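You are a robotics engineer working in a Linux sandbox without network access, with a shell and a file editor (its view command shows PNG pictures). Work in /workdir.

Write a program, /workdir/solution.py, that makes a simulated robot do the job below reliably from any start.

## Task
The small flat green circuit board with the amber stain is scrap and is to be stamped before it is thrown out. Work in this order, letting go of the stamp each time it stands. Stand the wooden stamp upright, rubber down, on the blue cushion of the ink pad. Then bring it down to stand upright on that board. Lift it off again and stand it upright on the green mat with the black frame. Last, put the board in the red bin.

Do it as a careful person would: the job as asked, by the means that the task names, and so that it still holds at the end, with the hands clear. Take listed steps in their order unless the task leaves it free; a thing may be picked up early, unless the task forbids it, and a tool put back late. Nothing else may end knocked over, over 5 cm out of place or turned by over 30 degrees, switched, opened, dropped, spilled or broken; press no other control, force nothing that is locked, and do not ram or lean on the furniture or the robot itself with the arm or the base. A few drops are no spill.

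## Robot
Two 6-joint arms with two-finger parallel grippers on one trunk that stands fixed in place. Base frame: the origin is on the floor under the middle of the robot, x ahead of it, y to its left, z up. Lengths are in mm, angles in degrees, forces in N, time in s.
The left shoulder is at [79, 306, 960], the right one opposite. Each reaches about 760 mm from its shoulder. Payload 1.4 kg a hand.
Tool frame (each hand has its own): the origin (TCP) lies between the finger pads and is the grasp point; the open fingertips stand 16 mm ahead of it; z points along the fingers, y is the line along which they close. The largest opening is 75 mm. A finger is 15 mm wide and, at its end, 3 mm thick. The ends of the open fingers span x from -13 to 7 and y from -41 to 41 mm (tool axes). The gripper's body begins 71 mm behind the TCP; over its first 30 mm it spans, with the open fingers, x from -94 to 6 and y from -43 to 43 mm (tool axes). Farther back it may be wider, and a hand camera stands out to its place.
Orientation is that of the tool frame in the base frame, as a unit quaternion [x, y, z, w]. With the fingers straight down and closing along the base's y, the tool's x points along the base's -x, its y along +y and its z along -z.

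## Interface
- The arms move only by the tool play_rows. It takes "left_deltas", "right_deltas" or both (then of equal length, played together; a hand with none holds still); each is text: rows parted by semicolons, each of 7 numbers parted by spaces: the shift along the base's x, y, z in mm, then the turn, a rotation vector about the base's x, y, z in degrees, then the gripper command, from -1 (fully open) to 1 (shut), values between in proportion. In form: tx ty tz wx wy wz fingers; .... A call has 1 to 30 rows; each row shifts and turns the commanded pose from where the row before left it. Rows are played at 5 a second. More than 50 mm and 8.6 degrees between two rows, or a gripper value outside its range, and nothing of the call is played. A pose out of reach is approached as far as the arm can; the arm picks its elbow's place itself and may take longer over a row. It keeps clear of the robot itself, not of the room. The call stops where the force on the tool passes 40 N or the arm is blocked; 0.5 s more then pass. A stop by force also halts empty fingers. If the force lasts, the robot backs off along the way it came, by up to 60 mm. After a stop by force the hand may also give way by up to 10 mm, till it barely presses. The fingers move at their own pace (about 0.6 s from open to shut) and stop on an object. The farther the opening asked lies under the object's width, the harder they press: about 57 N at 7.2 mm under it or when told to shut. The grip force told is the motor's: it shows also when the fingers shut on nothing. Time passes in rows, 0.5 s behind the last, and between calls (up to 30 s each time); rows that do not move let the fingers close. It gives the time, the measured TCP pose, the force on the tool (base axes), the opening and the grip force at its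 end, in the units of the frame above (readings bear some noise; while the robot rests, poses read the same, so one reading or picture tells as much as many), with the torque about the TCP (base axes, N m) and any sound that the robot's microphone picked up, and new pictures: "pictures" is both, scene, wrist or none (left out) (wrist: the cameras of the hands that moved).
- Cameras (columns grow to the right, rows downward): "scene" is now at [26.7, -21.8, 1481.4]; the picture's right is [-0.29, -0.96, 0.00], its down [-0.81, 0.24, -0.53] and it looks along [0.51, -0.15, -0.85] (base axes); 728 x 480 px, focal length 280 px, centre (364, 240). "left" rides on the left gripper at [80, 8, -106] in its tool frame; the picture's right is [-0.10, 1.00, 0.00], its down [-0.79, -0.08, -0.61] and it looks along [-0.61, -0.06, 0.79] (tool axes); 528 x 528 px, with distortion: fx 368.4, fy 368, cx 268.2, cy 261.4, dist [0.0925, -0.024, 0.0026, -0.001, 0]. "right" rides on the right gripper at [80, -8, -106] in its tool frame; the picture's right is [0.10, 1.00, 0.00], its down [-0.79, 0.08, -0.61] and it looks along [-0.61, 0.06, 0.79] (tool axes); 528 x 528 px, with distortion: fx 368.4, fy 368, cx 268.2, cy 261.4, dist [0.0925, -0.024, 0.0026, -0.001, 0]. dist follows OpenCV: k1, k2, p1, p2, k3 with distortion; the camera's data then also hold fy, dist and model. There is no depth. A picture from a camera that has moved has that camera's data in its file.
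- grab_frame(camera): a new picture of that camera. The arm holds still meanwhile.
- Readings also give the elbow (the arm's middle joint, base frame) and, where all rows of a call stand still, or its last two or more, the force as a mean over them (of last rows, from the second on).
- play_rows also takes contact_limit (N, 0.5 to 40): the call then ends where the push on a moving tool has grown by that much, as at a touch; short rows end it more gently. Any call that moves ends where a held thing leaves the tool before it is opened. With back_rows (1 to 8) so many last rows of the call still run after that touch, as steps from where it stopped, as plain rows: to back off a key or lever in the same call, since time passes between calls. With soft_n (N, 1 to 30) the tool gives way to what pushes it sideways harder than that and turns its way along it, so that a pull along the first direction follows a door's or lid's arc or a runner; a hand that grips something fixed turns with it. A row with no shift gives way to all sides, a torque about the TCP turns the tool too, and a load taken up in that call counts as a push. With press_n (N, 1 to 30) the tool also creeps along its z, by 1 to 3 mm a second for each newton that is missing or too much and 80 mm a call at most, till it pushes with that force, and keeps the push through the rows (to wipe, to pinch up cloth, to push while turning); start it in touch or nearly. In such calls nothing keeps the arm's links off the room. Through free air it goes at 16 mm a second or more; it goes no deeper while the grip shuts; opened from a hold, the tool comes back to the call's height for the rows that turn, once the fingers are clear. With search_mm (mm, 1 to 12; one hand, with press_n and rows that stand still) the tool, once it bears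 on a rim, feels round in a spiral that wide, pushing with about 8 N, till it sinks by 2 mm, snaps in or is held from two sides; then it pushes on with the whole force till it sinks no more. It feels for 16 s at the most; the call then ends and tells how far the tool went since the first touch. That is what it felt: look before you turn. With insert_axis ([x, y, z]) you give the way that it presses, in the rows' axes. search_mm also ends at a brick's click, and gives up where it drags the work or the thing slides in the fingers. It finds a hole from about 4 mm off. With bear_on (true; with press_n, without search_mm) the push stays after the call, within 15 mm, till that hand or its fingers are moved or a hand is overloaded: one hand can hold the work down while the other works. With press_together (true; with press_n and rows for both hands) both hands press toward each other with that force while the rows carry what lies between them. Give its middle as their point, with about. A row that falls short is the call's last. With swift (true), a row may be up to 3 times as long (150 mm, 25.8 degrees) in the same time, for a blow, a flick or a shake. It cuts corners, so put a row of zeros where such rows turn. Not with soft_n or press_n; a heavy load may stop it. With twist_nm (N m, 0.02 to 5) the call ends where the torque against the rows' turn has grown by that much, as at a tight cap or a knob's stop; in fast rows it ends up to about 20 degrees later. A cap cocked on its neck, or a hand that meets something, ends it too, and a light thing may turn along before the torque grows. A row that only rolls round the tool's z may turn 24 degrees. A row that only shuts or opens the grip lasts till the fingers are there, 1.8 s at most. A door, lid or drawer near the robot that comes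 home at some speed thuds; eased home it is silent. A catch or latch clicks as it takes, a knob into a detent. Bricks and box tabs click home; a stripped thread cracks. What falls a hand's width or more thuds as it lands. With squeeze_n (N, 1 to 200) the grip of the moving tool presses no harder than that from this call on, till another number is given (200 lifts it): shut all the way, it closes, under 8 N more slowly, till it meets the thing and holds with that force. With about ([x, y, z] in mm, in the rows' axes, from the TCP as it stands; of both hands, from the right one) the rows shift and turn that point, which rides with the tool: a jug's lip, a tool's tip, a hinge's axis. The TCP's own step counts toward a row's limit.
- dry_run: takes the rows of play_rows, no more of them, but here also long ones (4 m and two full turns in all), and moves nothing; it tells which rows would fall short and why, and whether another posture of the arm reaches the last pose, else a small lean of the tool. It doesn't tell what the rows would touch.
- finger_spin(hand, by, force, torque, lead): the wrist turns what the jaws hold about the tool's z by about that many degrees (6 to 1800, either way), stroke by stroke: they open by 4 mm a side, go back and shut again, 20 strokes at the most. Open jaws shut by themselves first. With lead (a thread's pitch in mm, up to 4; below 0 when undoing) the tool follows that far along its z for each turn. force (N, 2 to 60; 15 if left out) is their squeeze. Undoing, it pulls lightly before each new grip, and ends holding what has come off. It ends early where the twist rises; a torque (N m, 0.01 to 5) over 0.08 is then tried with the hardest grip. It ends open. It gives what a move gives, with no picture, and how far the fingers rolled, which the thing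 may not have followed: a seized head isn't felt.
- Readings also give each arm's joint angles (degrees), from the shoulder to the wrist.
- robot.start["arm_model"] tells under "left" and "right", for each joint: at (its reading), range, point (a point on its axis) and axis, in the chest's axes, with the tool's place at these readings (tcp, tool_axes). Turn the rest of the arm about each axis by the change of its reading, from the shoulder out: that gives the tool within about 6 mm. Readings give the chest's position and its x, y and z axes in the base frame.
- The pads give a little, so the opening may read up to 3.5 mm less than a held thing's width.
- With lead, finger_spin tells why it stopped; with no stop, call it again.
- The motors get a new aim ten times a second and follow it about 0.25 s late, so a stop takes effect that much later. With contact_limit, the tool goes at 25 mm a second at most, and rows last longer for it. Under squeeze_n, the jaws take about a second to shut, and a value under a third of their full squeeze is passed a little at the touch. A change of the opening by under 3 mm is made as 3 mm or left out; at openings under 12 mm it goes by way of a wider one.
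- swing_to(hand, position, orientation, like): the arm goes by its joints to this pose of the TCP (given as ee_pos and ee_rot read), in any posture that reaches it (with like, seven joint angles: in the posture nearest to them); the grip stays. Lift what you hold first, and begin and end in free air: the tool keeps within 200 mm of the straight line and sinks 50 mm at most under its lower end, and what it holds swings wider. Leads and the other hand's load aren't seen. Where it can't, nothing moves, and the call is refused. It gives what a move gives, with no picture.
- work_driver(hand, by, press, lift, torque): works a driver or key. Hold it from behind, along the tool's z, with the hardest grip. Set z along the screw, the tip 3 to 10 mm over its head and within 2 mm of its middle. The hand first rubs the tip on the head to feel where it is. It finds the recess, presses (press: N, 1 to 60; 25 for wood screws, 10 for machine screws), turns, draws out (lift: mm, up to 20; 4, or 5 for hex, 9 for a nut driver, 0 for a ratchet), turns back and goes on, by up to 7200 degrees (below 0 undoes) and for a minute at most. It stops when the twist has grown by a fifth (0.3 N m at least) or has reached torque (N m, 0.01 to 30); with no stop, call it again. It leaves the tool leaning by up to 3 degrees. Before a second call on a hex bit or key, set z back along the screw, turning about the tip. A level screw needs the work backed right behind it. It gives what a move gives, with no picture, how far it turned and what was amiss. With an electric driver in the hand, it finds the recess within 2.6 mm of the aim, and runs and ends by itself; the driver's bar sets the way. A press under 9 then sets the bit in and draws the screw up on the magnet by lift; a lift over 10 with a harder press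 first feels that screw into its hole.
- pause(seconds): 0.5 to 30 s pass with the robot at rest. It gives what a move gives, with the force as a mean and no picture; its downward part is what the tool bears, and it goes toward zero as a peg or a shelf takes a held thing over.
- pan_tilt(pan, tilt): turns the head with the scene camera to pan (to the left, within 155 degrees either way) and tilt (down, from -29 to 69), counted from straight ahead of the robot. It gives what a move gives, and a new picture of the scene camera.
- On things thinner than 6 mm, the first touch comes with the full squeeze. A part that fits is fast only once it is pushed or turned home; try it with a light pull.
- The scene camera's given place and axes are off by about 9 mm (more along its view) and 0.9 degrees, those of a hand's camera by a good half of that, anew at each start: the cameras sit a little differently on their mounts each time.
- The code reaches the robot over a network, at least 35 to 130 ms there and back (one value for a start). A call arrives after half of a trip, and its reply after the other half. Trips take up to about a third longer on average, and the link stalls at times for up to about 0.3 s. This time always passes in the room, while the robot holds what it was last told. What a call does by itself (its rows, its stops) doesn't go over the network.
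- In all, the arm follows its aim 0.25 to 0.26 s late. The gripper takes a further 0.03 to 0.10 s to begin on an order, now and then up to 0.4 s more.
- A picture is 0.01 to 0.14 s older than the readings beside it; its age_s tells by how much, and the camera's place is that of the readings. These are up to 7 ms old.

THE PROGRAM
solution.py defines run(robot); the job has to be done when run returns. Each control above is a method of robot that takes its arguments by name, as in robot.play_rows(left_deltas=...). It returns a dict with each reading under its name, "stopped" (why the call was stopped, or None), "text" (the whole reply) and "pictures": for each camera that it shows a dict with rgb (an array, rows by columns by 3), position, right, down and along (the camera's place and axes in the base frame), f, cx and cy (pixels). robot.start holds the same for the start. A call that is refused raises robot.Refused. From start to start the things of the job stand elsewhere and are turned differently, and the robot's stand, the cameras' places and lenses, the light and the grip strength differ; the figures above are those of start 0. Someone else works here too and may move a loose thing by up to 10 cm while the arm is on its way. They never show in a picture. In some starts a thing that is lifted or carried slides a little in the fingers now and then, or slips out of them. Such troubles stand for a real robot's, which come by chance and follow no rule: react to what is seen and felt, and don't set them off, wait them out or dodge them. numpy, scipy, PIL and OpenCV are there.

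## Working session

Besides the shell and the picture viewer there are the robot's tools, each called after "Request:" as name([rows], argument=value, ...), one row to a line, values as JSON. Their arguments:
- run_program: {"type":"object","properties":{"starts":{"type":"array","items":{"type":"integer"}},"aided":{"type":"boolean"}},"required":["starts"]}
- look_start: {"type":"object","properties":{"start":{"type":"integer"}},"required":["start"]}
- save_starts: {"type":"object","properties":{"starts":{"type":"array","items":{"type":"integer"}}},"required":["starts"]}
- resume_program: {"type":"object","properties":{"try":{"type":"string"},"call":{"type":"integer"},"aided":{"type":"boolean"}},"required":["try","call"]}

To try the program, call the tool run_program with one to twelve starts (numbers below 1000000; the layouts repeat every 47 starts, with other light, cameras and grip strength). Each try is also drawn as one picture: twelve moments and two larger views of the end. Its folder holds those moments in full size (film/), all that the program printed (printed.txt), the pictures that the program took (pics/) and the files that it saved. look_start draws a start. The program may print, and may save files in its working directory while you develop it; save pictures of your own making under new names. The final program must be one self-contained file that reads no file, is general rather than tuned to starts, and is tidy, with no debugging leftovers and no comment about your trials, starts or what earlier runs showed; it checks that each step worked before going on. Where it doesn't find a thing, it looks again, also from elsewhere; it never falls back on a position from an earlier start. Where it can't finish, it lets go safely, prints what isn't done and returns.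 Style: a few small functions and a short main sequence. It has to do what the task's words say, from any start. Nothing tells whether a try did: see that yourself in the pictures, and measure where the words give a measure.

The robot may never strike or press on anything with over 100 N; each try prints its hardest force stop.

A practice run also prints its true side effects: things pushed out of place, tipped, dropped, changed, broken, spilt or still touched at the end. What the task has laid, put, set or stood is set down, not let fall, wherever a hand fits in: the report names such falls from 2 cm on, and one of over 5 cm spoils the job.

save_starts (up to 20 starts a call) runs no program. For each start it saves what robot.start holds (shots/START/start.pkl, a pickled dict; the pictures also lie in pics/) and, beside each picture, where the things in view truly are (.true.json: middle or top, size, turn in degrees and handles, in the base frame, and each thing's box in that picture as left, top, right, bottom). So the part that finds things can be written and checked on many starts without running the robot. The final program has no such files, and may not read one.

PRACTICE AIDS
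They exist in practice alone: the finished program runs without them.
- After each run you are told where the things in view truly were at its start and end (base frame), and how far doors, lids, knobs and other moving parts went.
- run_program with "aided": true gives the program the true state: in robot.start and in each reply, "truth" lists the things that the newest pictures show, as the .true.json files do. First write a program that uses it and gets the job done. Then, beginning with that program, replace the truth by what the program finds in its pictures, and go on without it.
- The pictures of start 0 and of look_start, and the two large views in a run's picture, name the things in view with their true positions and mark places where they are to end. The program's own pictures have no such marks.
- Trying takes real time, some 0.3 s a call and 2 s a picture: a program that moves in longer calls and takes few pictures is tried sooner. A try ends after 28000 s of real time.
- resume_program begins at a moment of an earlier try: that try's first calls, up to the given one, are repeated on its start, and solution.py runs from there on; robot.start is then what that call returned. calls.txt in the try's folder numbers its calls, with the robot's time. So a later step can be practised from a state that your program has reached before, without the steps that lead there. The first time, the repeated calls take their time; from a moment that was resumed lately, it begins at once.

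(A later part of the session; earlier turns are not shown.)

View /tmp/m.png

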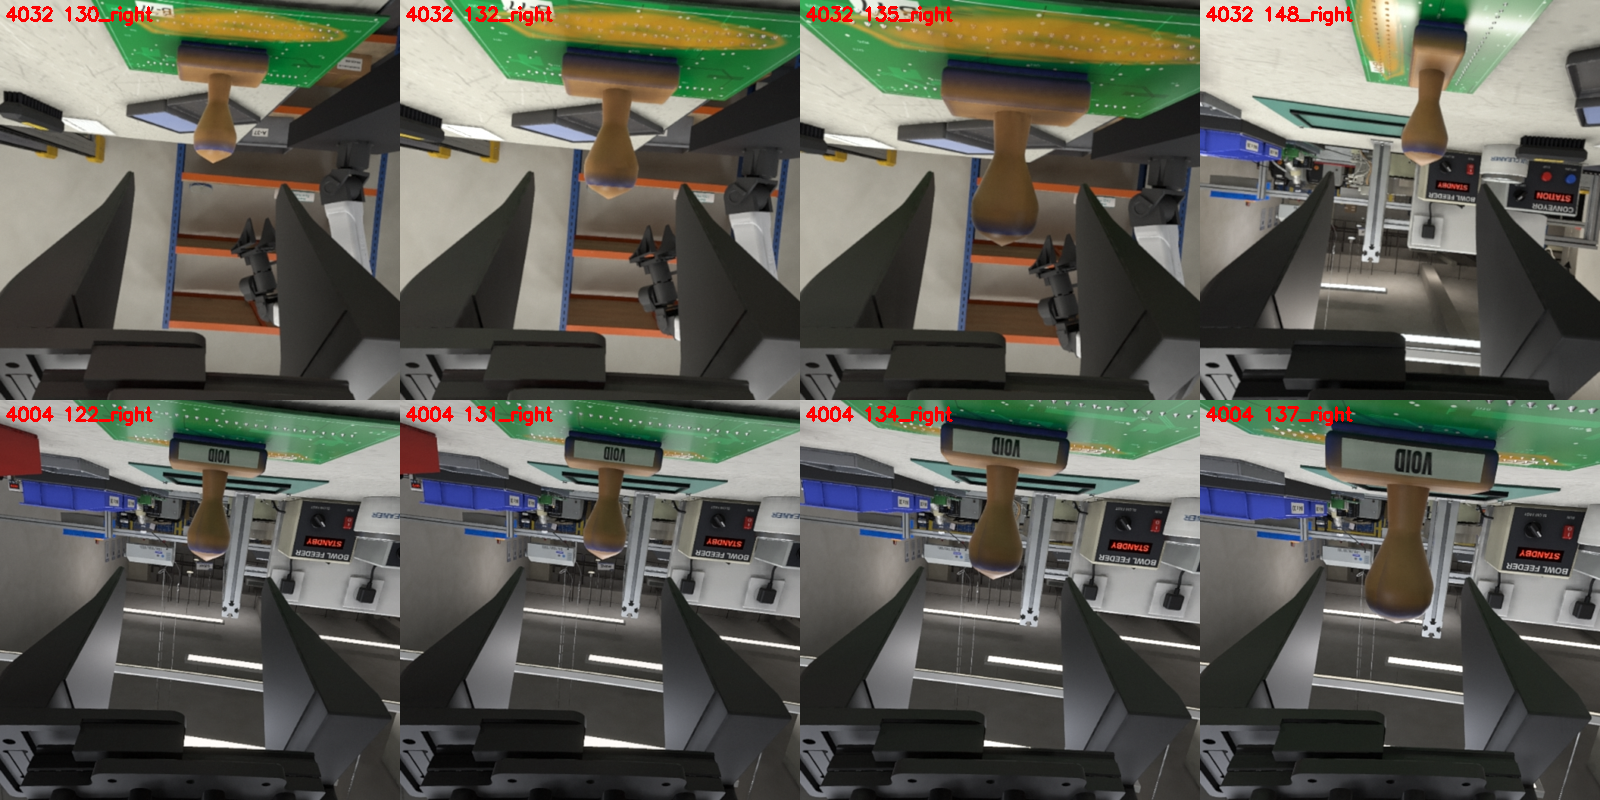

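```bash
cd /workdir && for d in runs/062_start4046 runs/058_start3155 runs/060_start4011; do cmp solution.py $d/solution.py && echo same; done; grep -nE "open\(|imwrite|pickle|truth|np\.load|np\.save|print\(" solution.py; awk 'length>120' solution.py | wc -l; cat src/a_geom.py src/b_see.py
```

```text
same
same
same
1254:            print(f'Setback: {trouble}.')
1267:    print('Not done: ' + '; '.join(step[0] for step in steps) + '.' if steps else 'Done.')
0
"""Stamp the scrap board and put it in the red bin. Lengths in mm, angles in degrees."""
from contextlib import suppress
from itertools import islice, product, repeat

import cv2
import numpy as np
from scipy.ndimage import binary_dilation, map_coordinates
from scipy.optimize import least_squares
from scipy.spatial.transform import Rotation

inv, norm = np.linalg.inv, np.linalg.norm
BENCH = 885.0
OPEN = 75.0


class Trouble(Exception):
    """A step did not work out; the job takes a new look and tries it again."""


# ---------------------------------------------------------------- poses: 4 x 4 matrices, or arrays of them

def shift(x=0.0, y=0.0, z=0.0):
    v = np.stack(np.broadcast_arrays(x, y, z), -1)
    T = np.tile(np.eye(4), v.shape[:-1] + (1, 1))
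    T[..., :3, 3] = v
    return T


def turn(x=0.0, y=0.0, z=0.0):
    """The pose of a rotation vector."""
    v = np.stack(np.broadcast_arrays(x, y, z), -1)
    T = np.tile(np.eye(4), v.shape[:-1] + (1, 1))
    T[..., :3, :3] = Rotation.from_rotvec(v.reshape(-1, 3), degrees=True).as_matrix().reshape(v.shape + (3,))
    return T


def aim(azimuth, tilt):
    """Fingers down and closing level, then tilted forward toward the azimuth; the camera trails behind."""
    return turn(z=azimuth) @ turn(y=180 - np.asarray(tilt))


def nudged(T, d):
    """T shifted by d[:3] and turned about its own origin by d[3:], both in base axes."""
    out = turn(*d[3:]) @ T
    out[..., :3, 3] = T[:3, 3] + np.transpose(d[:3])
    return out


def step(A, B):
    """The nudge that takes pose A to pose B."""
    return np.r_[B[:3, 3] - A[:3, 3], Rotation.from_matrix(B[:3, :3] @ A[:3, :3].T).as_rotvec(degrees=True)]


def apply(T, points):
    return np.asarray(points, float) @ np.swapaxes(T[..., :3, :3], -1, -2) + T[..., None, :3, 3]


def yaw_of(T):
    return np.degrees(np.arctan2(T[..., 1, 0], T[..., 0, 0]))


def lean_of(T):
    return np.degrees(np.arccos(T[..., 2, 2].clip(-1, 1)))


def toppled(T):
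    return lean_of(T) > 45


def wrap(angle, period=360):
    return (angle + period / 2) % period - period / 2


def distance(A, B):
    return norm(A[..., :2, 3] - B[..., :2, 3], axis=-1)


def agree(A, B, reach, angle=10):
    """Whether a thing seen at A, if seen at all, is still where it was at B."""
    return A is not None and distance(A, B) < reach and abs(wrap(yaw_of(A) - yaw_of(B))) < angle


def risk(margin, scale):
    """A cost that is 1 where a margin is used up, and dies away as it grows."""
    return np.exp(np.clip(-margin / scale, -50, 50))


def grid(*axes):
    """All combinations of the axes' values, as one array for each axis."""
    return np.array(list(product(*axes)), float).T


# ---------------------------------------------------------------- shapes: lists of convex parts

def box(xs, ys, zs):
    return grid(xs, ys, zs).T


def rounded(length, width, low, high, r=2.5):
    return np.vstack([box((-x, x), (-y, y), (low + dz, high - dz))
                      for x, y, dz in ((length - r, width - r, 0), (length, width - r, r), (length - r, width, r))])


def lathe(*profile):
    a = np.radians(np.arange(0, 360, 20))
    return np.vstack([np.c_[r * np.cos(a), r * np.sin(a), z + 0 * a] for r, z in profile])


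SHAPES = {
    'cushion': [box((-50.2, 50.2), (-31.2, 31.2), (14,))],
    'board': [box((-80, 80), (-50, 50), (2.4, 4))],
    'mat': [box((-120, 120), (-90, 90), (0, 3))],
    'bin': [np.vstack([box((-78, 78), (-49, 49), (0,)), box((-78,), (-49, 49), (30,)),
                       box((-19, 78), (-49, 49), (44,))]),
            box((-19, 85), (-53, 53), (41.6, 44))],
    'stamp': [rounded(31.2, 15.2, 10, 17.3),
              lathe((8.8, 17), (7, 36)),
              lathe((7, 36), (10.8, 48), (15, 56), (16, 63), (12.3, 72.4), (0, 78.8))],
}
# The stamp's wood reaches further down only till it is inked, and a white label covers most of one long side.
BLOCK = rounded(31.2, 15.6, 4, 17.3)
LABEL = box((-26, 26), (16,), (0, 15))
RUBBER = box((-30, 30), (-15, 15), (0,))
# Where the stamp may stand on a thing: half length, half width, height. On the mat, that is inside its frame.
SURFACES = {'cushion': (50, 31, 14), 'board': (80, 50, 4), 'mat': (82, 52, 3)}
# Hue range, least saturation, and the mix of channels that falls off at the thing's outline.
COLOURS = {
    'stamp': (12, 35, 0.2, (1, 0, -1)),
    'cushion': (205, 240, 0.25, (-1, 0, 1)),
    'board': (37, 157, 0.15, (0, 1, -1)),
    'mat': (157, 195, 0.14, (-1, 1, 0)),
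    'bin': (-15, 12, 0.30, (1, -1, 0)),
}
KNOB = shift(z=63)
TOPPLED = shift(z=16) @ turn(x=90)


def hand_shape(opening):
    """The two fingers and the gripper's body, in the tool frame."""
    finger = np.array([(6, 0, 16), (-2, 0, 16), (6, 3, 16), (-14, 0, 3), (7, 21, -50), (7, 0, -70),
                       (-75, 0, -60), (-75, 18, -70), (7, 21, -70)], float) + (0, opening / 2, 0)
    return [finger, finger * (1, -1, 1), box((-94, 8), (-50, 50), (-100, -61))]


# ---------------------------------------------------------------- seeing

EDGE_TRIM = 3.0
BURNT = 245  # a channel above this is overexposed


class Eye:
    """What has been learnt about a camera's pose error: a twist and a height, with their covariance."""

    def __init__(self, twist, height):
        self.error = np.zeros(4)
        self.cov = np.diag([twist, twist, twist, height]) ** 2.0

    def true(self, read, more=0.0):
        e = self.error + more
        return shift(z=e[3]) @ read @ turn(*e[:3])

    def read(self, true):
        return shift(z=-self.error[3]) @ true @ turn(*-self.error[:3])


class View:
    """A picture, white-balanced on the bench, from a camera at `mount` on a carrier read at `carrier`."""

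    def __init__(self, picture, eye, carrier=None, mount=np.eye(4)):
        self.eye, self.mount, self.close = eye, mount, carrier is not None
        self.carrier = camera_pose(picture) if carrier is None else carrier
        self.K = np.array([[picture['f'], 0, picture['cx']], [0, picture.get('fy', picture['f']), picture['cy']],
                           [0, 0, 1]])
        self.dist = np.array(picture.get('dist', np.zeros(5)), float)
        rgb = cv2.GaussianBlur(picture['rgb'].astype(np.float32), (0, 0), 0.7)
        self.rgb, self.dazzled = balanced(rgb)
        self.hsv, self.burnt = cv2.cvtColor(self.rgb, cv2.COLOR_RGB2HSV), rgb[..., 0] > BURNT
        self.hidden = np.ones(rgb.shape[:2], bool)
        self.hidden[3:-3, 3:-3] = False

    def pose(self, more=0.0):
        return self.eye.true(self.carrier, more) @ self.mount

    def pixels(self, points):
        p = apply(inv(self.pose()), points)
        xy = p[:, :2] / p[:, 2:].clip(5)
        r2 = (xy ** 2).sum(1, keepdims=True).clip(0, 1.5)
        xy = xy * (1 + self.dist[0] * r2 + self.dist[1] * r2 ** 2)
        return xy * self.K.diagonal()[:2] + self.K[:2, 2]

    def rays(self, pixels):
        """Pixels as points on the undistorted image plane at distance 1."""
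        return cv2.undistortPoints(np.reshape(pixels, (-1, 1, 2)).astype(float), self.K, self.dist)[:, 0]

    def at_height(self, pixel, z):
        T = self.pose()
        ray = T[:3, :3] @ np.r_[self.rays(pixel)[0], 1]
        return T[:3, 3] + ray * (z - T[2, 3]) / min(ray[2], -0.01)

    def draw(self, shape, T, grow=0):
        mask = np.zeros(self.hidden.shape, np.uint8)
        for part in shape:
            hull = cv2.convexHull((self.pixels(apply(T, part)) * 8).clip(-1e5, 1e5).astype(np.int32))
            cv2.fillConvexPoly(mask, hull, 1, shift=3)
        return cv2.dilate(mask, np.ones((2 * grow + 1,) * 2)) > 0

    def coloured(self, name):
        low, high, saturation, _ = COLOURS[name]
        h, s, v = cv2.split(self.hsv)
        if name == 'stamp':  # wood looks yellower where it is shaded or overexposed; strong yellow is the stain
            high, s = np.select([v < 0.7, self.burnt & (s < 0.4)], [54, 43], high), s * (s < 0.78)
        mask = np.uint8(((h - low) % 360 < high - low) & (s > saturation) & (s * v > 0.08))
        opened = cv2.morphologyEx(mask, cv2.MORPH_OPEN, np.ones((3, 3)))
        if name == 'stamp':
            return cv2.medianBlur(mask | self.burnt_wood(opened) if self.dazzled else mask, 3) > 0
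        return opened > 0

    def burnt_wood(self, wood):
        """Badly overexposed wood is as yellow as the stain, but its patches are pale and lie wholly near the rest."""
        h, s, _ = cv2.split(self.hsv)
        yellow = self.burnt & (h > 12) & (h < 100) & (s > 0.14) & (wood == 0)
        labels, gap = cv2.connectedComponents(np.uint8(yellow))[1], cv2.distanceTransform(1 - wood, cv2.DIST_L2, 3)
        return yellow & ~np.isin(labels, labels[(gap > (55 if self.close else 11)) | (s > 0.55)])


def balanced(rgb):
    """The picture with the bench's colour as white, and whether it is so overexposed that the greys tell that."""
    pale = rgb[rgb.min(2) >= 0.7 * rgb.max(2)]
    white = np.median(pale[pale.sum(1) >= 0.75 * np.percentile(pale.sum(1), 97)], 0).clip(1)
    greys = pale[(pale.min(1) > 30) & (pale.max(1) < BURNT - 15)]
    if np.median(white) <= BURNT or len(greys) < 1000:
        return rgb / white, False
    tint = np.median(greys / greys[:, 1:2], 0) * np.float32((1, 1, 0.96))
    return np.where(rgb.min(2, keepdims=True) > BURNT - 10, rgb, rgb / tint * tint.mean()) / white.mean(), True


def camera_pose(picture):
    T = shift(*picture['position'])
    T[:3, :3] = Rotation.from_matrix(np.c_[picture['right'], picture['down'], picture['along']]).as_matrix()
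    return T


def solid(name, mask):
    """The mask cleaned, and filled in. Thin things of a like colour are cut off the stamp; the others are convex."""
    mask = closed = mask.astype(np.uint8)
    if name == 'stamp':
        thin, wide = (cv2.getStructuringElement(cv2.MORPH_ELLIPSE, (2 * int(mask.sum() ** 0.5 / k) + 1,) * 2)
                      for k in (28, 7))
        mask = cv2.morphologyEx(mask, cv2.MORPH_OPEN, thin)
        closed = cv2.morphologyEx(mask, cv2.MORPH_CLOSE, wide)
    contours = cv2.findContours(closed, cv2.RETR_EXTERNAL, cv2.CHAIN_APPROX_NONE)[0]
    if contours and name != 'stamp':
        contours = [cv2.convexHull(np.vstack(contours))]
    return mask, cv2.drawContours(np.zeros(mask.shape, np.uint8), contours, -1, 1, -1)


def sharpened(view, name, p, normals):
    """Outline pixels set to a fraction of a pixel along their normals, without those where no true edge is."""
    s = np.arange(-3, 3.6, 0.5)
    line = p[:, None] + normals[:, None] * s[:, None]
    profile = map_coordinates(view.rgb @ COLOURS[name][3], line.transpose(2, 0, 1)[::-1], order=1, mode='nearest')
    fall = (-np.diff(profile)).clip(0) ** 2
    p = p + normals * (fall @ (s[1:] - 0.25) / (fall.sum(1) + 1e-9))[:, None]
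    sharpness = fall.max(1) ** 0.5
    keep = sharpness > 0.009
    if name == 'stamp':  # it doesn't end where its wood fades into ink
        ink = (abs(view.hsv[..., 0] - 285) < 45) & (np.ptp(view.rgb, axis=2) > 0.05)
        keep &= ~np.any([map_coordinates(ink, (p + out * normals).T[::-1], order=0) for out in (2, 4, 6)], 0)
        keep &= sharpness > 0.5 * np.percentile(np.r_[sharpness, 0], 75)
    return p[keep]


def outline(view, name, mask):
    """The mask filled in, and rays through its visible outline; no rays where too little of it shows."""
    mask, filled = solid(name, mask)
    if not filled.any():
        return filled > 0, None
    p = np.vstack(cv2.findContours(filled, cv2.RETR_EXTERNAL, cv2.CHAIN_APPROX_NONE)[0])[:, 0]
    p = p[(cv2.dilate(mask, np.ones((3, 3))) > view.hidden)[p[:, 1], p[:, 0]]]
    p = p[::len(p) // 200 + 1]
    smooth = cv2.GaussianBlur(filled.astype(np.float32), (0, 0), 2)
    slopes = np.stack(np.gradient(smooth)[::-1], -1)[p[:, 1], p[:, 0]]
    p = sharpened(view, name, p, -slopes / (norm(slopes, axis=1, keepdims=True) + 1e-9))
    return filled > 0, view.rays(p) if len(p) >= 20 else None


def outline_gaps(shape, T, rays):
    """How far outside of the shape's silhouette each ray passes; T is the shape's pose from the camera."""
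    gaps = []
    for part in shape:
        p = apply(T, part)
        p = p[:, :2] / p[:, 2:].clip(5)
        hull = p[cv2.convexHull(p.astype(np.float32), returnPoints=False)[:, 0]]
        side = np.roll(hull, -1, 0) - hull
        n = side[:, ::-1] * (1, -1) / (norm(side, axis=1, keepdims=True) + 1e-12)
        gaps.append((rays @ n.T - (hull * n).sum(1)).max(1))
    return np.min(gaps, 0)


def bare_faces(T):
    """The stamp's long side that a camera sees, and its rubber if that shows too; T is its pose from the camera."""
    _, y, z, _ = inv(T)[:, 3]
    return [LABEL * (1, np.sign(y), 1), RUBBER][:1 + (z < 0)]


def fit(view, name, rays, start, spread, learn=False, first=(0, 0, 0), rough=0.2):
    """The pose near `start` whose silhouette follows the rays, its cost, and what it teaches about the camera."""
    root = np.linalg.cholesky(inv(view.eye.cov)).T
    focal, fixed = view.K[0, 0], inv(view.pose())
    x = np.r_[first, np.zeros(7 if learn else 3)]
    pivot = KNOB if name == 'stamp' else np.eye(4)

    def pose(x):
        return nudged(start @ pivot, x[:6]) @ inv(pivot)

    def residuals(x, soft, weight):
        T = (inv(view.pose(x[6:])) if learn else fixed) @ pose(x)
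        gaps = outline_gaps(SHAPES[name], T, rays)
        if name == 'stamp':
            for other in (np.minimum(gaps, outline_gaps([BLOCK], T, rays)),
                          *(outline_gaps([face], T, rays) for face in bare_faces(T))):
                gaps = np.where(abs(other) < abs(gaps), other, gaps)
        gaps = np.sign(gaps) * soft * np.sqrt(np.log1p((gaps * focal / soft) ** 2) * weight / len(rays))
        if not learn:
            return np.r_[gaps, x / spread]
        # No picture shows the camera's twist about the vertical, so that is held near zero.
        return np.r_[gaps, x[:6] / spread, root @ x[6:], view.carrier[2, :3] @ (view.eye.error + x[6:])[:3] / 2.5]

    for stage in ((rough * focal * norm(rays.std(0)) + 3, 2), (3, 10), (1, 40)):
        result = least_squares(residuals, x, args=stage, x_scale=3.0, max_nfev=30, ftol=1e-4)
        x = result.x
    lesson = (x[6:], inv(result.jac.T @ result.jac)[6:, 6:]) if learn else (0.0, view.eye.cov)
    return pose(x), result.cost, lesson


def overlap(view, name, T, mask):
    """How well the thing's silhouette and the mask agree. The stamp's label may be any colour; its rubber is dark."""
    model, shown = view.draw(SHAPES[name], T), ~view.hidden
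    if name == 'stamp':
        label, *rubber = (view.draw([face], T) for face in bare_faces(inv(view.pose()) @ T))
        mask = mask | label & model & (view.hsv[..., 2] > 0.5)
        for face in rubber:
            model, mask = model | face, mask & ~face | face & (view.hsv[..., 2] < 0.5)
    return (model & mask & shown).sum() / max(((model | mask) & shown).sum(), 1)


def patches(view, name, height, near, within):
    """Masks of the thing's colour that may be the thing, each with the spot on the bench where it lies."""
    size = np.ptp(np.vstack(SHAPES[name]), axis=0)
    _, labels, stats, centres = cv2.connectedComponentsWithStats(view.coloured(name).astype(np.uint8))
    spots = {i: view.at_height(centres[i], height + size[2] / 2) for i in np.argsort(-stats[:, 4])
             if i and stats[i, 4] >= 12}
    spots = {i: spot for i, spot in spots.items() if (abs(spot[:2] - near) < within).all()}
    while spots:
        first, spot = next(iter(spots.items()))
        group = [i for i in spots if norm(spots[i] - spot) < 0.6 * size.max() + 35]
        spots = {i: s for i, s in spots.items() if i not in group}
        full = (view.draw(SHAPES[name], shift(*spot[:2], height)) & ~view.hidden).sum()
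        for mask in (np.isin(labels, group), labels == first)[:len(group)]:  # the smaller ones may not belong
            if 0.2 * full < mask.sum() < 2.2 * full:
                yield mask, view.at_height(np.argwhere(mask).mean(0)[::-1], height + size[2] / 2)


def trial_poses(view, name, mask, spot, height):
    """The likeliest ways in which the thing may rest with its middle over the spot."""
    middle = np.vstack(SHAPES[name])[:, 2].max() * 0.45
    for rest in (np.eye(4), TOPPLED)[:1 + (name == 'stamp')]:
        yaws = np.arange(0, 360 if name == 'bin' or rest is TOPPLED else 180, 20)
        poses = shift(*spot[:2], height) @ turn(z=yaws) @ shift(*-rest[:2, 2] * middle) @ rest
        yield from sorted(poses, key=lambda T: -overlap(view, name, T, mask))[:len(poses) // 4]


def find(view, name, guess=None, height=BENCH):
    """The pose of a thing at rest, anywhere on the bench or near the guess; None where it isn't seen."""
    near, within = ((595, 0), (305, 720)) if guess is None else (guess[:2, 3], 220)
    spread = np.array([60, 60, 5, 3, 3, 60] if name == 'stamp' else [60, 60, 0.5, 0.2, 0.2, 60])
    found = []
    for mask, spot in patches(view, name, height, near, within):
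        mask, rays = outline(view, name, mask)
        if rays is None:
            continue
        starts = [*trial_poses(view, name, mask, spot, height), *[guess] * (guess is not None)]
        fits = [fit(view, name, rays, start, spread, view.close and name != 'stamp') for start in starts]
        T, _, lesson = min(fits, key=lambda f: f[1] + lean_of(f[0]) / 18
                           + (0 if guess is None else distance(f[0], guess) / 15))
        score = overlap(view, name, view.pose() @ inv(view.pose(lesson[0])) @ T, mask)
        found.append((score - 0.13 * toppled(T), T, lesson))  # other things pass more easily for a toppled stamp
    score, T, lesson = max(found, key=lambda f: f[0], default=(0, None, None))
    if score < (0.75 if view.close and name != 'stamp' else 0.55):
        return None
    view.eye.error, view.eye.cov = view.eye.error + lesson[0], lesson[1]
    if guess is not None and name in SURFACES and (T[:3, 0] @ guess[:3, 0]) < 0:
        T = T @ turn(z=180)
    return T


def offset(view, name, T, mask):
    """The shift that gives the thing's silhouette about the middle and the size of the mask."""
    model = view.draw(SHAPES[name], T) & ~view.hidden
    depth = apply(inv(view.pose()) @ T, np.vstack(SHAPES[name]))[:, 2].mean()
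    old, new = (np.r_[view.rays(np.argwhere(m).mean(0)[::-1])[0], 1] * depth for m in (model, mask & ~view.hidden))
    return view.pose()[:3, :3] @ (new * np.clip(model.sum() / mask.sum(), 0.6, 1.6) ** 0.5 - old)


def track(view, name, guess, spread):
    """The pose of a thing that should be within `spread` of the guess; None where it isn't."""
    coloured, expected = view.coloured(name) & ~view.hidden, view.draw(SHAPES[name], guess, int(view.K[0, 0] / 25))
    labels = cv2.connectedComponents(coloured.astype(np.uint8))[1]
    hits = np.bincount(labels[coloured & expected], minlength=1)
    if hits.max() < 20 or (expected & ~view.hidden).sum() < 20:
        return None
    whole, found = np.isin(labels, np.flatnonzero(hits > 0.03 * hits.max())), [(0.55, None)]
    filled = solid(name, whole)[1] > 0
    for patch, handicap in ((whole, 0), (whole & expected, 0.03)):  # the background may be of a like colour
        mask, rays = outline(view, name, patch)
        if rays is not None:
            fits = [fit(view, name, rays, guess, np.array(spread), first=first, rough=rough)
                    for first, rough in product(((0, 0, 0), offset(view, name, guess, mask)), (0, 0.2))]
            T = min(fits, key=lambda f: f[1])[0]
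            around = view.draw(SHAPES[name], T, int(view.K[0, 0] / 15))
            found.append((overlap(view, name, T, filled & around) - handicap, T))
    return max(found, key=lambda f: f[0])[1]


def bare_bench(view):
    """Where the picture shows the pale top of the bench."""
    bare = (view.hsv[..., 1] < 0.17) & (view.hsv[..., 2] > 0.62)
    return cv2.morphologyEx(bare.astype(np.uint8), cv2.MORPH_CLOSE, np.ones((3, 3))) > 0


def sample(view, image, x, y):
    """The image's values at these places on the bench; nan where they are out of sight."""
    points = np.stack(np.broadcast_arrays(x, y, BENCH), -1)
    pixels = view.pixels(points.reshape(-1, 3))
    values = map_coordinates(np.where(view.hidden, np.nan, image), pixels.T[::-1], order=1, cval=np.nan)
    return values.reshape(points.shape[:-1])


def front_edge(view, xs, ys):
    """The x of the bench's front edge, at those of the ys where bare bench is seen to begin behind its dark trim."""
    light = sample(view, view.hsv[..., 2], xs, ys[:, None])
    bare = sample(view, bare_bench(view), xs, ys[:, None]) > 0.5
    begins = np.array([bare[:, i + 2:i + 14].all(1) & (light[:, i - 8:i - 2] < 0.55).any(1) & ~bare[:, i - 2]
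                       for i in range(8, len(xs) - 14)]).T
    edges = np.full(len(ys), np.nan)
    for row in np.flatnonzero(begins.any(1)):
        i = begins[row].argmax() + 8
        edges[row] = xs[i - 2 + np.nan_to_num(np.diff(light[row, i - 2:i + 8])).argmax()] - EDGE_TRIM
    return edges[np.isfinite(edges)]


def camera_mount(views):
    """A hand camera's true place on its gripper, from where the two dark fingertips show in its pictures."""
    view, tips = views[0], np.array([(4.5, -39, 16), (4.5, 39, 16)])
    dark = np.all([(v.hsv[..., 2] < 0.55) & (np.ptp(v.rgb, axis=2) < 0.12) for v in views], 0)
    seen = []
    for u, v in view.pixels(apply(view.eye.true(view.carrier), tips)).astype(int):
        labels = cv2.connectedComponents(dark[v - 35:v + 35, u - 35:u + 35].astype(np.uint8))[1]
        rows, columns = np.nonzero(labels == np.bincount(labels[-1], minlength=2)[1:].argmax() + 1)
        if len(rows) == 0 or rows.min() == 0:
            return None
        seen.append((u - 35 + columns[rows < rows.min() + 4].mean(), v - 35 + rows.min()))

    def gaps(d):
        p = apply(inv(shift(*d) @ view.mount), tips)
        return np.r_[(p[:, :2] / p[:, 2:] - view.rays(seen)).ravel() * view.K[0, 0], d / 6]

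    result = least_squares(gaps, np.zeros(3))
    return shift(*result.x) @ view.mount if result.cost < 6 else None
```

```bash
cd /workdir && cat src/c_arm.py
```

```text
# ---------------------------------------------------------------- moving

class Ground:
    """How high things stand on the bench, judged from where the head's camera sees it bare."""
    XS, YS = np.arange(2.5, 1000, 5), np.arange(-897.5, 900, 5)

    def __init__(self, view, things):
        edges = front_edge(view, np.arange(230, 520, 1.5), np.arange(-400.0, 400, 10))
        if len(edges) < 10:
            raise Trouble('the edge of the bench is not seen')
        self.edge, self.stamp = np.percentile(edges, 30), None
        heights = np.where(bare_bench(view), 0.0, 45.0)
        for name, height in (('cushion', 17), ('mat', 10), ('board', 5), ('stamp', 0)):
            if name in things:
                shape = [box((-58, 58), (-112, 112), (0, 16))] if name == 'cushion' else SHAPES[name]
                heights[view.draw(shape, things[name], 4) & (heights > 0)] = height
        heights = np.nan_to_num(sample(view, heights, self.XS[:, None], self.YS), nan=45)
        heights[self.XS < self.edge + 12] = 0
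        self.heights = cv2.dilate(cv2.erode(heights, np.ones((3, 3))), np.ones((7, 7)))

    def clearance(self, poses, points):
        """How far the lowest of the points stays above whatever is under it, for each pose."""
        x, y, z = np.moveaxis(apply(poses, points), -1, 0)
        top = self.heights[(x / 5).astype(int).clip(0, len(self.XS) - 1),
                           ((y + 900) / 5).astype(int).clip(0, len(self.YS) - 1)]
        top = BENCH + np.where(x < self.edge - 6, -60, top)
        if self.stamp is not None:
            near = np.hypot(x - self.stamp[0, 3], y - self.stamp[1, 3]) < 45
            top = np.where(near, self.stamp[2, 3] + 80, top)
        return (z - top).min(-1)


JOINT_RANGES = np.array([(-140, 140), (-88, 118), (22, 175), (-88, 88), (-88, 88), (-118, 118)])
WRIST_TO_TCP = shift(44, 0, 166.2)
FINGERS = np.vstack([box((-4, 6), (-41, 41), (16,)), box((-28, 7), (-47, 47), (-15,))])
GRIPPER = np.vstack([box((-94, -44, 8), (-52, 0, 52), (-60, -110, -170)), box((70, 98), (-20, 20), (-104, -128))])
HAND = np.vstack([FINGERS, GRIPPER])
BALL = lathe((0, -1), (0.7, -0.7), (1, 0), (0.7, 0.7), (0, 1))
ALONG = np.linspace(0, 1, 241)  # a route is a pose for each of these fractions of the way


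class Arm:
    """One arm. Poses are true ones, as far as its camera has told; `read` and `command` are the motors' own."""

    def __init__(self, robot, name):
        self.robot, self.name, self.reply = robot, name, robot.start
        self.side = 1 if name == 'left' else -1
        self.shoulder = shift(60, 300 * self.side, 960)
        self.command, self.bias = self.read(), np.zeros(6)
        self.eye, self.mount = Eye(2.5, 6), inv(self.read()) @ camera_pose(robot.start['pictures'][name])
        self.opening, self.calibrated, self.last_look = OPEN, False, self.joints(self.read())
        self.load, self.way_back = np.zeros((0, 3)), []

    def read(self):
        T = shift(*self.reply[self.name + '_ee_pos'])
        T[:3, :3] = Rotation.from_quat(self.reply[self.name + '_ee_rot']).as_matrix()
        return T

    def pose(self):
        return self.eye.true(self.read())

    def width(self):
        return self.reply[self.name + '_grip_width']

    def forearm(self):
        """A convex shape round the elbow and the wrist, in the base frame."""
        wrist = (self.read() @ inv(WRIST_TO_TCP))[:3, 3]
        return np.vstack([self.reply[self.name + '_elbow'] + 105 * BALL, wrist + 75 * BALL])

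    def forward(self, joints):
        q = np.moveaxis(joints, -1, 0)
        return (self.shoulder @ turn(z=q[0]) @ shift(x=20) @ turn(y=q[1]) @ shift(z=264) @ turn(y=q[2])
                @ shift(-60, 0, 245) @ turn(y=q[3]) @ shift(z=74) @ turn(x=q[4]) @ turn(z=q[5]) @ WRIST_TO_TCP)

    def joints(self, poses):
        """Joint angles for the poses; beyond reach the elbow's angle runs on out of its range."""
        wrist = inv(self.shoulder) @ poses @ inv(WRIST_TO_TCP)
        yaw = np.arctan2(wrist[..., 1, 3], wrist[..., 0, 3])
        M = turn(z=-np.degrees(yaw)) @ wrist
        pitch = (np.arctan2(M[..., 0, 2], M[..., 2, 2]) + np.pi / 4) % (2 * np.pi) - np.pi / 4
        r, z = M[..., 0, 3] - 20 - 74 * np.sin(pitch), M[..., 2, 3] - 74 * np.cos(pitch)
        upper, fore, offset = 264, np.hypot(60, 245), np.arctan2(60, 245)
        cosine = (r * r + z * z - upper ** 2 - fore ** 2) / (2 * upper * fore)
        bend = np.arccos(cosine.clip(-1, 1)) - (cosine - 1).clip(0)
        lean = np.arctan2(r, z) - np.arctan2(fore * np.sin(bend), upper + fore * np.cos(bend))
        return np.degrees(np.stack([yaw, lean, bend + offset, pitch - lean - bend - offset,
                                    np.arcsin(-M[..., 1, 2].clip(-1, 1)), np.arctan2(M[..., 1, 0], M[..., 1, 1])], -1))

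    def body_room(self, poses):
        """How far the hand's camera and the gripper stay from the two shoulders, their beam and the head's post."""
        x, y, z = np.moveaxis(apply(poses, [(88, 0, -108), (-48, 0, -109)]), -1, 0)
        y = y * self.side
        return np.min([norm([x - 60, y - 300, (z - 970).clip(0)], axis=0) - (88, 120),
                       np.hypot(x - 60, y + 300) - 150,
                       np.hypot((x - 150).clip(0), (z - 870).clip(0)) - (8, 72),
                       np.hypot(x, y) - (45, 100)], (0, -1))

    def ease(self, poses):
        """The least room that any joint has left at these poses; 1.5 mm from the robot's body count as a degree."""
        poses = self.eye.read(poses)
        q = self.joints(poses)
        room = np.minimum(q - JOINT_RANGES[:, 0], JOINT_RANGES[:, 1] - q)
        return np.minimum((room * (1, 1, 0.5, 1, 1, 1)).min(-1), self.body_room(poses) / 1.5)

    def within_reach(self, commands):
        """The commanded poses, each drawn in as far as the joints' ranges need; the elbow stays a little bent."""
        q = self.joints(commands)
        q = q + np.outer((30 - q[:, 2]).clip(0), (0, -0.5, 1, -0.5, 0, 0))
        return self.forward(q.clip(*(JOINT_RANGES + (1, -1)).T))

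    def rows(self, commands, openings):
        """The argument that takes the hand from its present command through these ones."""
        rows = [(*step(a, b), 1 - 2 * opening / OPEN)
                for a, b, opening in zip([self.command, *commands], commands, openings)]
        return {self.name + '_deltas': ';'.join(' '.join(f'{v:.3f}' for v in row) for row in rows)}

    def reaches(self, route):
        """Whether the robot itself finds the route in reach."""
        rows = self.rows(self.within_reach(route[8::8]), repeat(self.opening))
        return 'short' not in self.robot.dry_run(**rows)['text']

    def play(self, commands, openings=None):
        """Plays commanded poses as rows, and one more that stands still."""
        openings = [self.opening] * len(commands) if openings is None else list(openings)
        commands, openings, self.opening = [*commands, commands[-1]], openings + openings[-1:], openings[-1]
        for first in range(0, len(commands), 30):
            self.reply = self.robot.play_rows(**self.rows(commands[first:first + 30], openings[first:]))
            self.command = commands[first:first + 30][-1]
            if self.reply['stopped'] or 'out of reach' in self.reply['text']:
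                self.command, self.bias = self.read(), np.zeros(6)
                if 'left the tool' in self.reply['text'] + str(self.reply['stopped']):
                    self.way_back = []
                raise Trouble(f"the {self.name} arm stopped: {self.reply['stopped'] or 'out of reach'}")

    def follow(self, route, pace):
        """Follows closely spaced commanded poses, starting and ending gently, by `pace` mm a row at the most."""
        route = self.within_reach(route)
        turns = Rotation.from_matrix(route[1:, :3, :3] @ route[:-1, :3, :3].transpose(0, 2, 1)).magnitude()
        length = np.cumsum(np.maximum(norm(np.diff(route[:, :3, 3], axis=0), axis=1), 340 * turns))
        t = np.linspace(0, 1, int(1.5 * length[-1] / pace) + 2)[1:]
        self.play([*route[1 + np.searchsorted(length, length[-1] * (3 - 2 * t[:-1]) * t[:-1] ** 2)], route[-1]])

    def line(self, command):
        return nudged(self.command, np.outer(step(self.command, command), ALONG))

    def move(self, goal, pace=25):
        """Goes straight to a pose nearby."""
        self.follow(self.line(nudged(self.eye.read(goal), self.bias)), pace)

    def settle(self, goal, pace=25):
        """Goes straight to a pose nearby, and makes up for the sag and friction of the joints."""
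        for _ in range(4):
            self.move(goal, pace)
            miss = step(self.read(), self.eye.read(goal))
            if norm(miss[:3]) < 2 and norm(miss[3:]) < 1:
                return
            self.bias = (self.bias + 0.9 * miss).clip((-15, -15, -20, -4, -4, -4), (15, 15, 20, 4, 4, 4))

    def routes(self, goal):
        """Ways to a pose, the low and straight ones first, then those that go joint by joint."""
        line = self.line(self.eye.read(goal))
        arch = np.minimum(1, 6 * np.minimum(ALONG, 1 - ALONG))
        joints = np.linspace(self.joints(line[0]), self.joints(line[-1]), len(line))
        return ([shift(z=lift * arch) @ line for lift in (0, 15, 30, 50, 80)]
                + [self.forward(joints - np.outer(arch, (0, lift, stretch, 0, 0, 0)))
                   for stretch, lift in product((0, 15), (0, 3, 6, 10, 15, 22))])

    def fault(self, route, ground):
        """How much a route lacks in room over the ground and in the joints' ranges, beyond what its ends do."""
        poses = self.eye.true(route)
        ease, room = self.ease(poses), ground.clearance(poses, np.vstack([HAND, self.load]))
        strain = min(1, ease[0], ease[-1]) - 0.1 - ease.min()
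        jump = abs(np.diff(self.joints(route), axis=0)).max() > 4
        lack = np.minimum(room[0] + 100 * ALONG, room[-1] + 100 * (1 - ALONG)).clip(max=24) - 3 - room
        return max(0, lack.max()) + 10 * max(0, strain) + 1000 * jump

    def travel(self, goal, ground):
        """Goes to a pose by the lowest way that clears the ground."""
        self.bias, routes = np.zeros(6), self.routes(goal)
        faults = np.array([self.fault(route, ground) for route in routes])
        for i in np.argsort(faults, kind='stable'):
            if faults[i] < faults.min() + 20 and self.reaches(routes[i]):
                return self.follow(routes[i], 38)
        raise Trouble(f'the {self.name} arm finds no way')

    def touch_down(self, goal, push=8):
        """Lowers the hand to about `goal`, till it is held up `push` mm above its command. Gives the height there."""
        self.move(shift(z=10) @ goal, 10)
        free = np.clip(self.read()[2, 3] - self.command[2, 3], 2, 5)  # friction alone holds it up that much
        for height in range(2, -64, -4):
            before = self.read()[2, 3]
            self.move(shift(z=height) @ goal, 6)
            if self.read()[2, 3] - self.command[2, 3] > free + push and before - self.read()[2, 3] < 2:
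                return self.pose()[2, 3] - goal[2, 3]
        raise Trouble('nothing was felt under the hand')

    def relax(self):
        """Stops pushing: the command comes back to where the hand is."""
        self.bias = np.zeros(6)
        self.follow(self.line(self.read()), 10)

    def grip(self, opening):
        self.play([self.command] * 6, np.interp(range(6), (-1, 3), (self.width(), opening)))
        if opening:
            self.load, self.way_back = np.zeros((0, 3)), []

    def let_go(self, ground):
        """Puts what the hand holds back where it was taken from, opens the hand and draws it back and up."""
        way = []
        with suppress(Trouble):
            if self.way_back:
                self.travel(shift(z=30) @ self.eye.true(self.way_back[0]), ground)
                self.follow(self.line(self.way_back[0]), 8)
                way = self.way_back[1:]
        self.grip(OPEN)
        if way or self.read()[2, 3] < BENCH + 100:
            with suppress(Trouble):
                for command in way or [shift(z=15) @ self.command @ shift(z=-60)]:
                    self.follow(self.line(command), 15)
            self.follow(self.line(shift(z=40) @ self.command), 15)

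    def look(self, at_load=False):
        """A view from the hand's camera. The more the posture has changed, the less its known error is trusted."""
        picture = self.robot.grab_frame(camera=self.name)['pictures'][self.name]
        change, self.last_look = norm(self.joints(self.read()) - self.last_look), self.joints(self.read())
        self.eye.cov = self.eye.cov + np.diag((0.3 + change / 40) * np.array([1, 1, 1, 4])) ** 2
        view = View(picture, self.eye, self.read(), self.mount)
        view.hidden |= view.draw(hand_shape(self.width()), self.pose(), 7 if self.calibrated else 16)
        if len(self.load) and not at_load:
            view.hidden |= view.draw([self.load], self.pose(), 10)
        return view

    def parked(self):
        return shift(190, 530 * self.side, 1080) @ aim(60 * self.side, 30)


def viewpoints(arm, ground, spot):
    """Poses from which the hand's camera looks down on a spot on the bench: the easiest first, each unlike the last."""
    azimuth, tilt, away = grid(range(-120, 121, 10), range(0, 61, 5), (125, 145, 170))
    poses = shift(*spot[:2], BENCH) @ aim(azimuth, tilt) @ shift(x=15, z=-away)
    straight = np.degrees(np.arctan2(*(spot[:2] - arm.shoulder[:2, 3])[::-1]))
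    cost = (risk(arm.ease(poses) - 4, 3) + risk(ground.clearance(poses, HAND) - 25, 6)
            + tilt / 150 + abs(azimuth - straight) / 600 + abs(away - 145) / 400)
    while cost.min() < 1.2:
        best = cost.argmin()
        yield poses[best]
        cost[abs(azimuth - azimuth[best]) < 25] = np.inf


def vantage(arm, ground, pose, points):
    """A pose near the given one and of the same bearing, from which the hand's camera has the points in plain view."""
    x, y, z = grid(range(-120, 121, 20), range(-120, 121, 20), (0, 25, 50))
    poses = shift(x, y, z) @ pose
    p = apply(inv(poses @ arm.mount), points)
    rays = p[..., :2] / p[..., 2:].clip(5)
    beyond = (abs(rays - (0, -0.15)) - (0.62, 0.47)).max(-1).clip(0).mean(-1)
    blinds = hand_shape(arm.width()) + [arm.load] * (len(arm.load) > 0)
    hidden = (outline_gaps(blinds, inv(arm.mount), rays.reshape(-1, 2)) < 0.05).reshape(len(poses), -1).mean(-1)
    return poses[(risk(arm.ease(poses) - 2, 3) + risk(ground.clearance(poses, np.vstack([HAND, arm.load])) - 22, 6)
                  + 6 * beyond + 2 * hidden + norm([x, y, z], axis=0) / 400).argmin()]


class Job:
    """The robot, and what it last saw of the bench."""

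    def __init__(self, robot):
        self.robot, self.things, self.ground, self.head_offset = robot, {}, None, np.zeros(3)
        self.arms, self.tried = (Arm(robot, 'left'), Arm(robot, 'right')), []

    def staleness(self, tools):
        """A cost for grips that are turned much like those with which the present step has already failed."""
        return 0.1 * sum((tools[..., :3, :3] * T[:3, :3]).sum((-1, -2)) > 2.8 for T in self.tried) ** 2

    def park(self, but=None):
        for arm in self.arms:
            if self.ground is None:
                arm.move(shift(*arm.pose()[:2, 3], max(1000, arm.pose()[2, 3])) @ aim(0, 5))
                arm.follow(arm.forward(np.linspace(arm.joints(arm.command), arm.joints(arm.parked()), 241)), 38)
            elif arm is not but and norm(step(arm.pose(), arm.parked())) > 40:
                arm.travel(arm.parked(), self.ground)

    def let_go(self):
        for arm in self.arms:
            with suppress(Exception):
                arm.let_go(self.ground)

    def head_view(self, pan=0, tilt=53):
        picture = self.robot.pan_tilt(pan=pan, tilt=tilt)['pictures']['scene']
        return View({**picture, 'position': picture['position'] + self.head_offset}, Eye(0.1, 0.1))

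    def views(self):
        """Views of the bench: from the head, turned this way and that, and then from the hands, held high."""
        for pan, tilt in ((0, 53), (25, 50), (-25, 50), (0, 62), (0, 42)):
            yield self.head_view(pan, tilt)
        for arm, y in product(self.arms, (450, 120)):
            self.park(but=arm)
            arm.travel(shift(self.ground.edge + 30, y * arm.side, BENCH + 140) @ aim(0, 20), self.ground)
            yield arm.look()

    def survey(self, *needed):
        """Moves the arms out of the way and finds the things, looking from elsewhere while one is missing."""
        self.park()
        self.things = {}
        for count, view in enumerate(self.views()):
            self.find_all(view)
            if count == 0:
                self.ground = Ground(view, self.things)
            self.ground.stamp = self.things.get('stamp')
            if all(name in self.things for name in needed):
                return self.park()
        raise Trouble('not seen: ' + ', '.join(name for name in needed if name not in self.things))

    def find_all(self, view):
        """Adds the things that are still missing. The stamp may hide a part of any, and the board one of the bin."""
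        stamp, border = find(view, 'stamp'), view.hidden.copy()
        if stamp is not None:
            view.hidden |= view.draw([*SHAPES['stamp'], BLOCK], stamp, 2)
        for name in ('cushion', 'board', 'mat', 'bin'):
            if name == 'bin':
                view.hidden |= binary_dilation(view.coloured('board'), iterations=2)
            if name not in self.things and (T := find(view, name)) is not None:
                self.things[name] = T
        view.hidden = border
        if stamp is not None and 'stamp' not in self.things:
            if lean_of(stamp) < 15:
                upright = shift(*stamp[:2, 3], self.height_at(stamp)) @ turn(z=yaw_of(stamp))
                seen = track(view, 'stamp', upright, (30, 30, 1, 0.5, 0.5, 20))
                stamp = upright if seen is None else seen
            self.things['stamp'] = stamp

    def height_at(self, T):
        """The height of the surface under a pose."""
        for name, (length, width, height) in SURFACES.items():
            if name in self.things and (abs((inv(self.things[name]) @ T)[:2, 3]) < (length + 15, width + 15)).all():
                return BENCH + height
        return BENCH

    def sightings(self, arm, name):
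        """Finds a thing with a hand's camera, from one side after another. Gives its pose and the view each time."""
        self.park(but=arm)
        seen = None
        for pose in viewpoints(arm, self.ground, self.things[name][:3, 3]):
            arm.travel(pose, self.ground)
            view = arm.look()
            if (T := find(view, name, self.things[name])) is not None:
                self.things[name] = seen = T
                yield T, view
        if seen is None:
            raise Trouble(f'the {arm.name} hand does not see the {name}')

    def approach(self, arm, name, choose):
        """Brings the hand by sight to the first of the poses that choose(thing) gives in the thing's frame.

        The arm's error changes with its posture, so the thing is found anew with the hand turned as it will work:
        first from where it shows whole, then from the first pose. Gives the poses in the base frame.
        """
        for count in range(4):
            before = self.things[name]
            tools, corners = choose(before), apply(before, np.vstack(SHAPES[name]))
            points = (corners[:, None] + corners).reshape(-1, 3) / 2
            arm.travel(vantage(arm, self.ground, before @ tools[0], points), self.ground)
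            far = find(arm.look(), name, before)
            if far is None:
                raise Trouble(f'the {name} is not where it was')
            self.things[name] = far
            if agree(far, before, 50, 15):
                arm.travel(far @ tools[0], self.ground)
                near = track(arm.look(), name, far, (6, 6, 4, 1, 1, 2))
                if agree(near, far, 20):
                    return near @ tools
                if count and agree(far, before, 8):
                    return far @ tools
        raise Trouble(f'the {name} keeps moving')

    def calibrate(self, arm):
        """Learns where the hand's camera sits and how the hand truly leans, from a few looks at a flat thing.

        Gives that thing's name and the poses at which it was seen.
        """
        name = min(('cushion', 'board'), key=lambda n: distance(self.things[n], arm.shoulder) + 100 * (n != 'board')
                   if n in self.things else np.inf)
        views = []
        for pose in viewpoints(arm, self.ground, self.things[name][:3, 3]):
            arm.travel(pose, self.ground)
            views.append(arm.look())
            if len(views) >= 3 and (mount := camera_mount(views)) is not None:
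                arm.mount, arm.calibrated = mount, True
                break
        for view in views:
            view.mount = arm.mount
        return name, [T for view in views if (T := find(view, name, self.things[name])) is not None]

    def align(self):
        """Corrects the place of the head's camera, so that it shows things where the left hand's camera does."""
        self.survey('cushion', 'board')
        before, (name, seen) = self.things, self.calibrate(self.arms[0])
        self.survey(name)
        if not seen or not agree(self.things[name], before[name], 12):
            raise Trouble(f'the {name} is not where it was')
        self.head_offset[:2] += np.median(seen - before[name], 0)[:2, 3]
```

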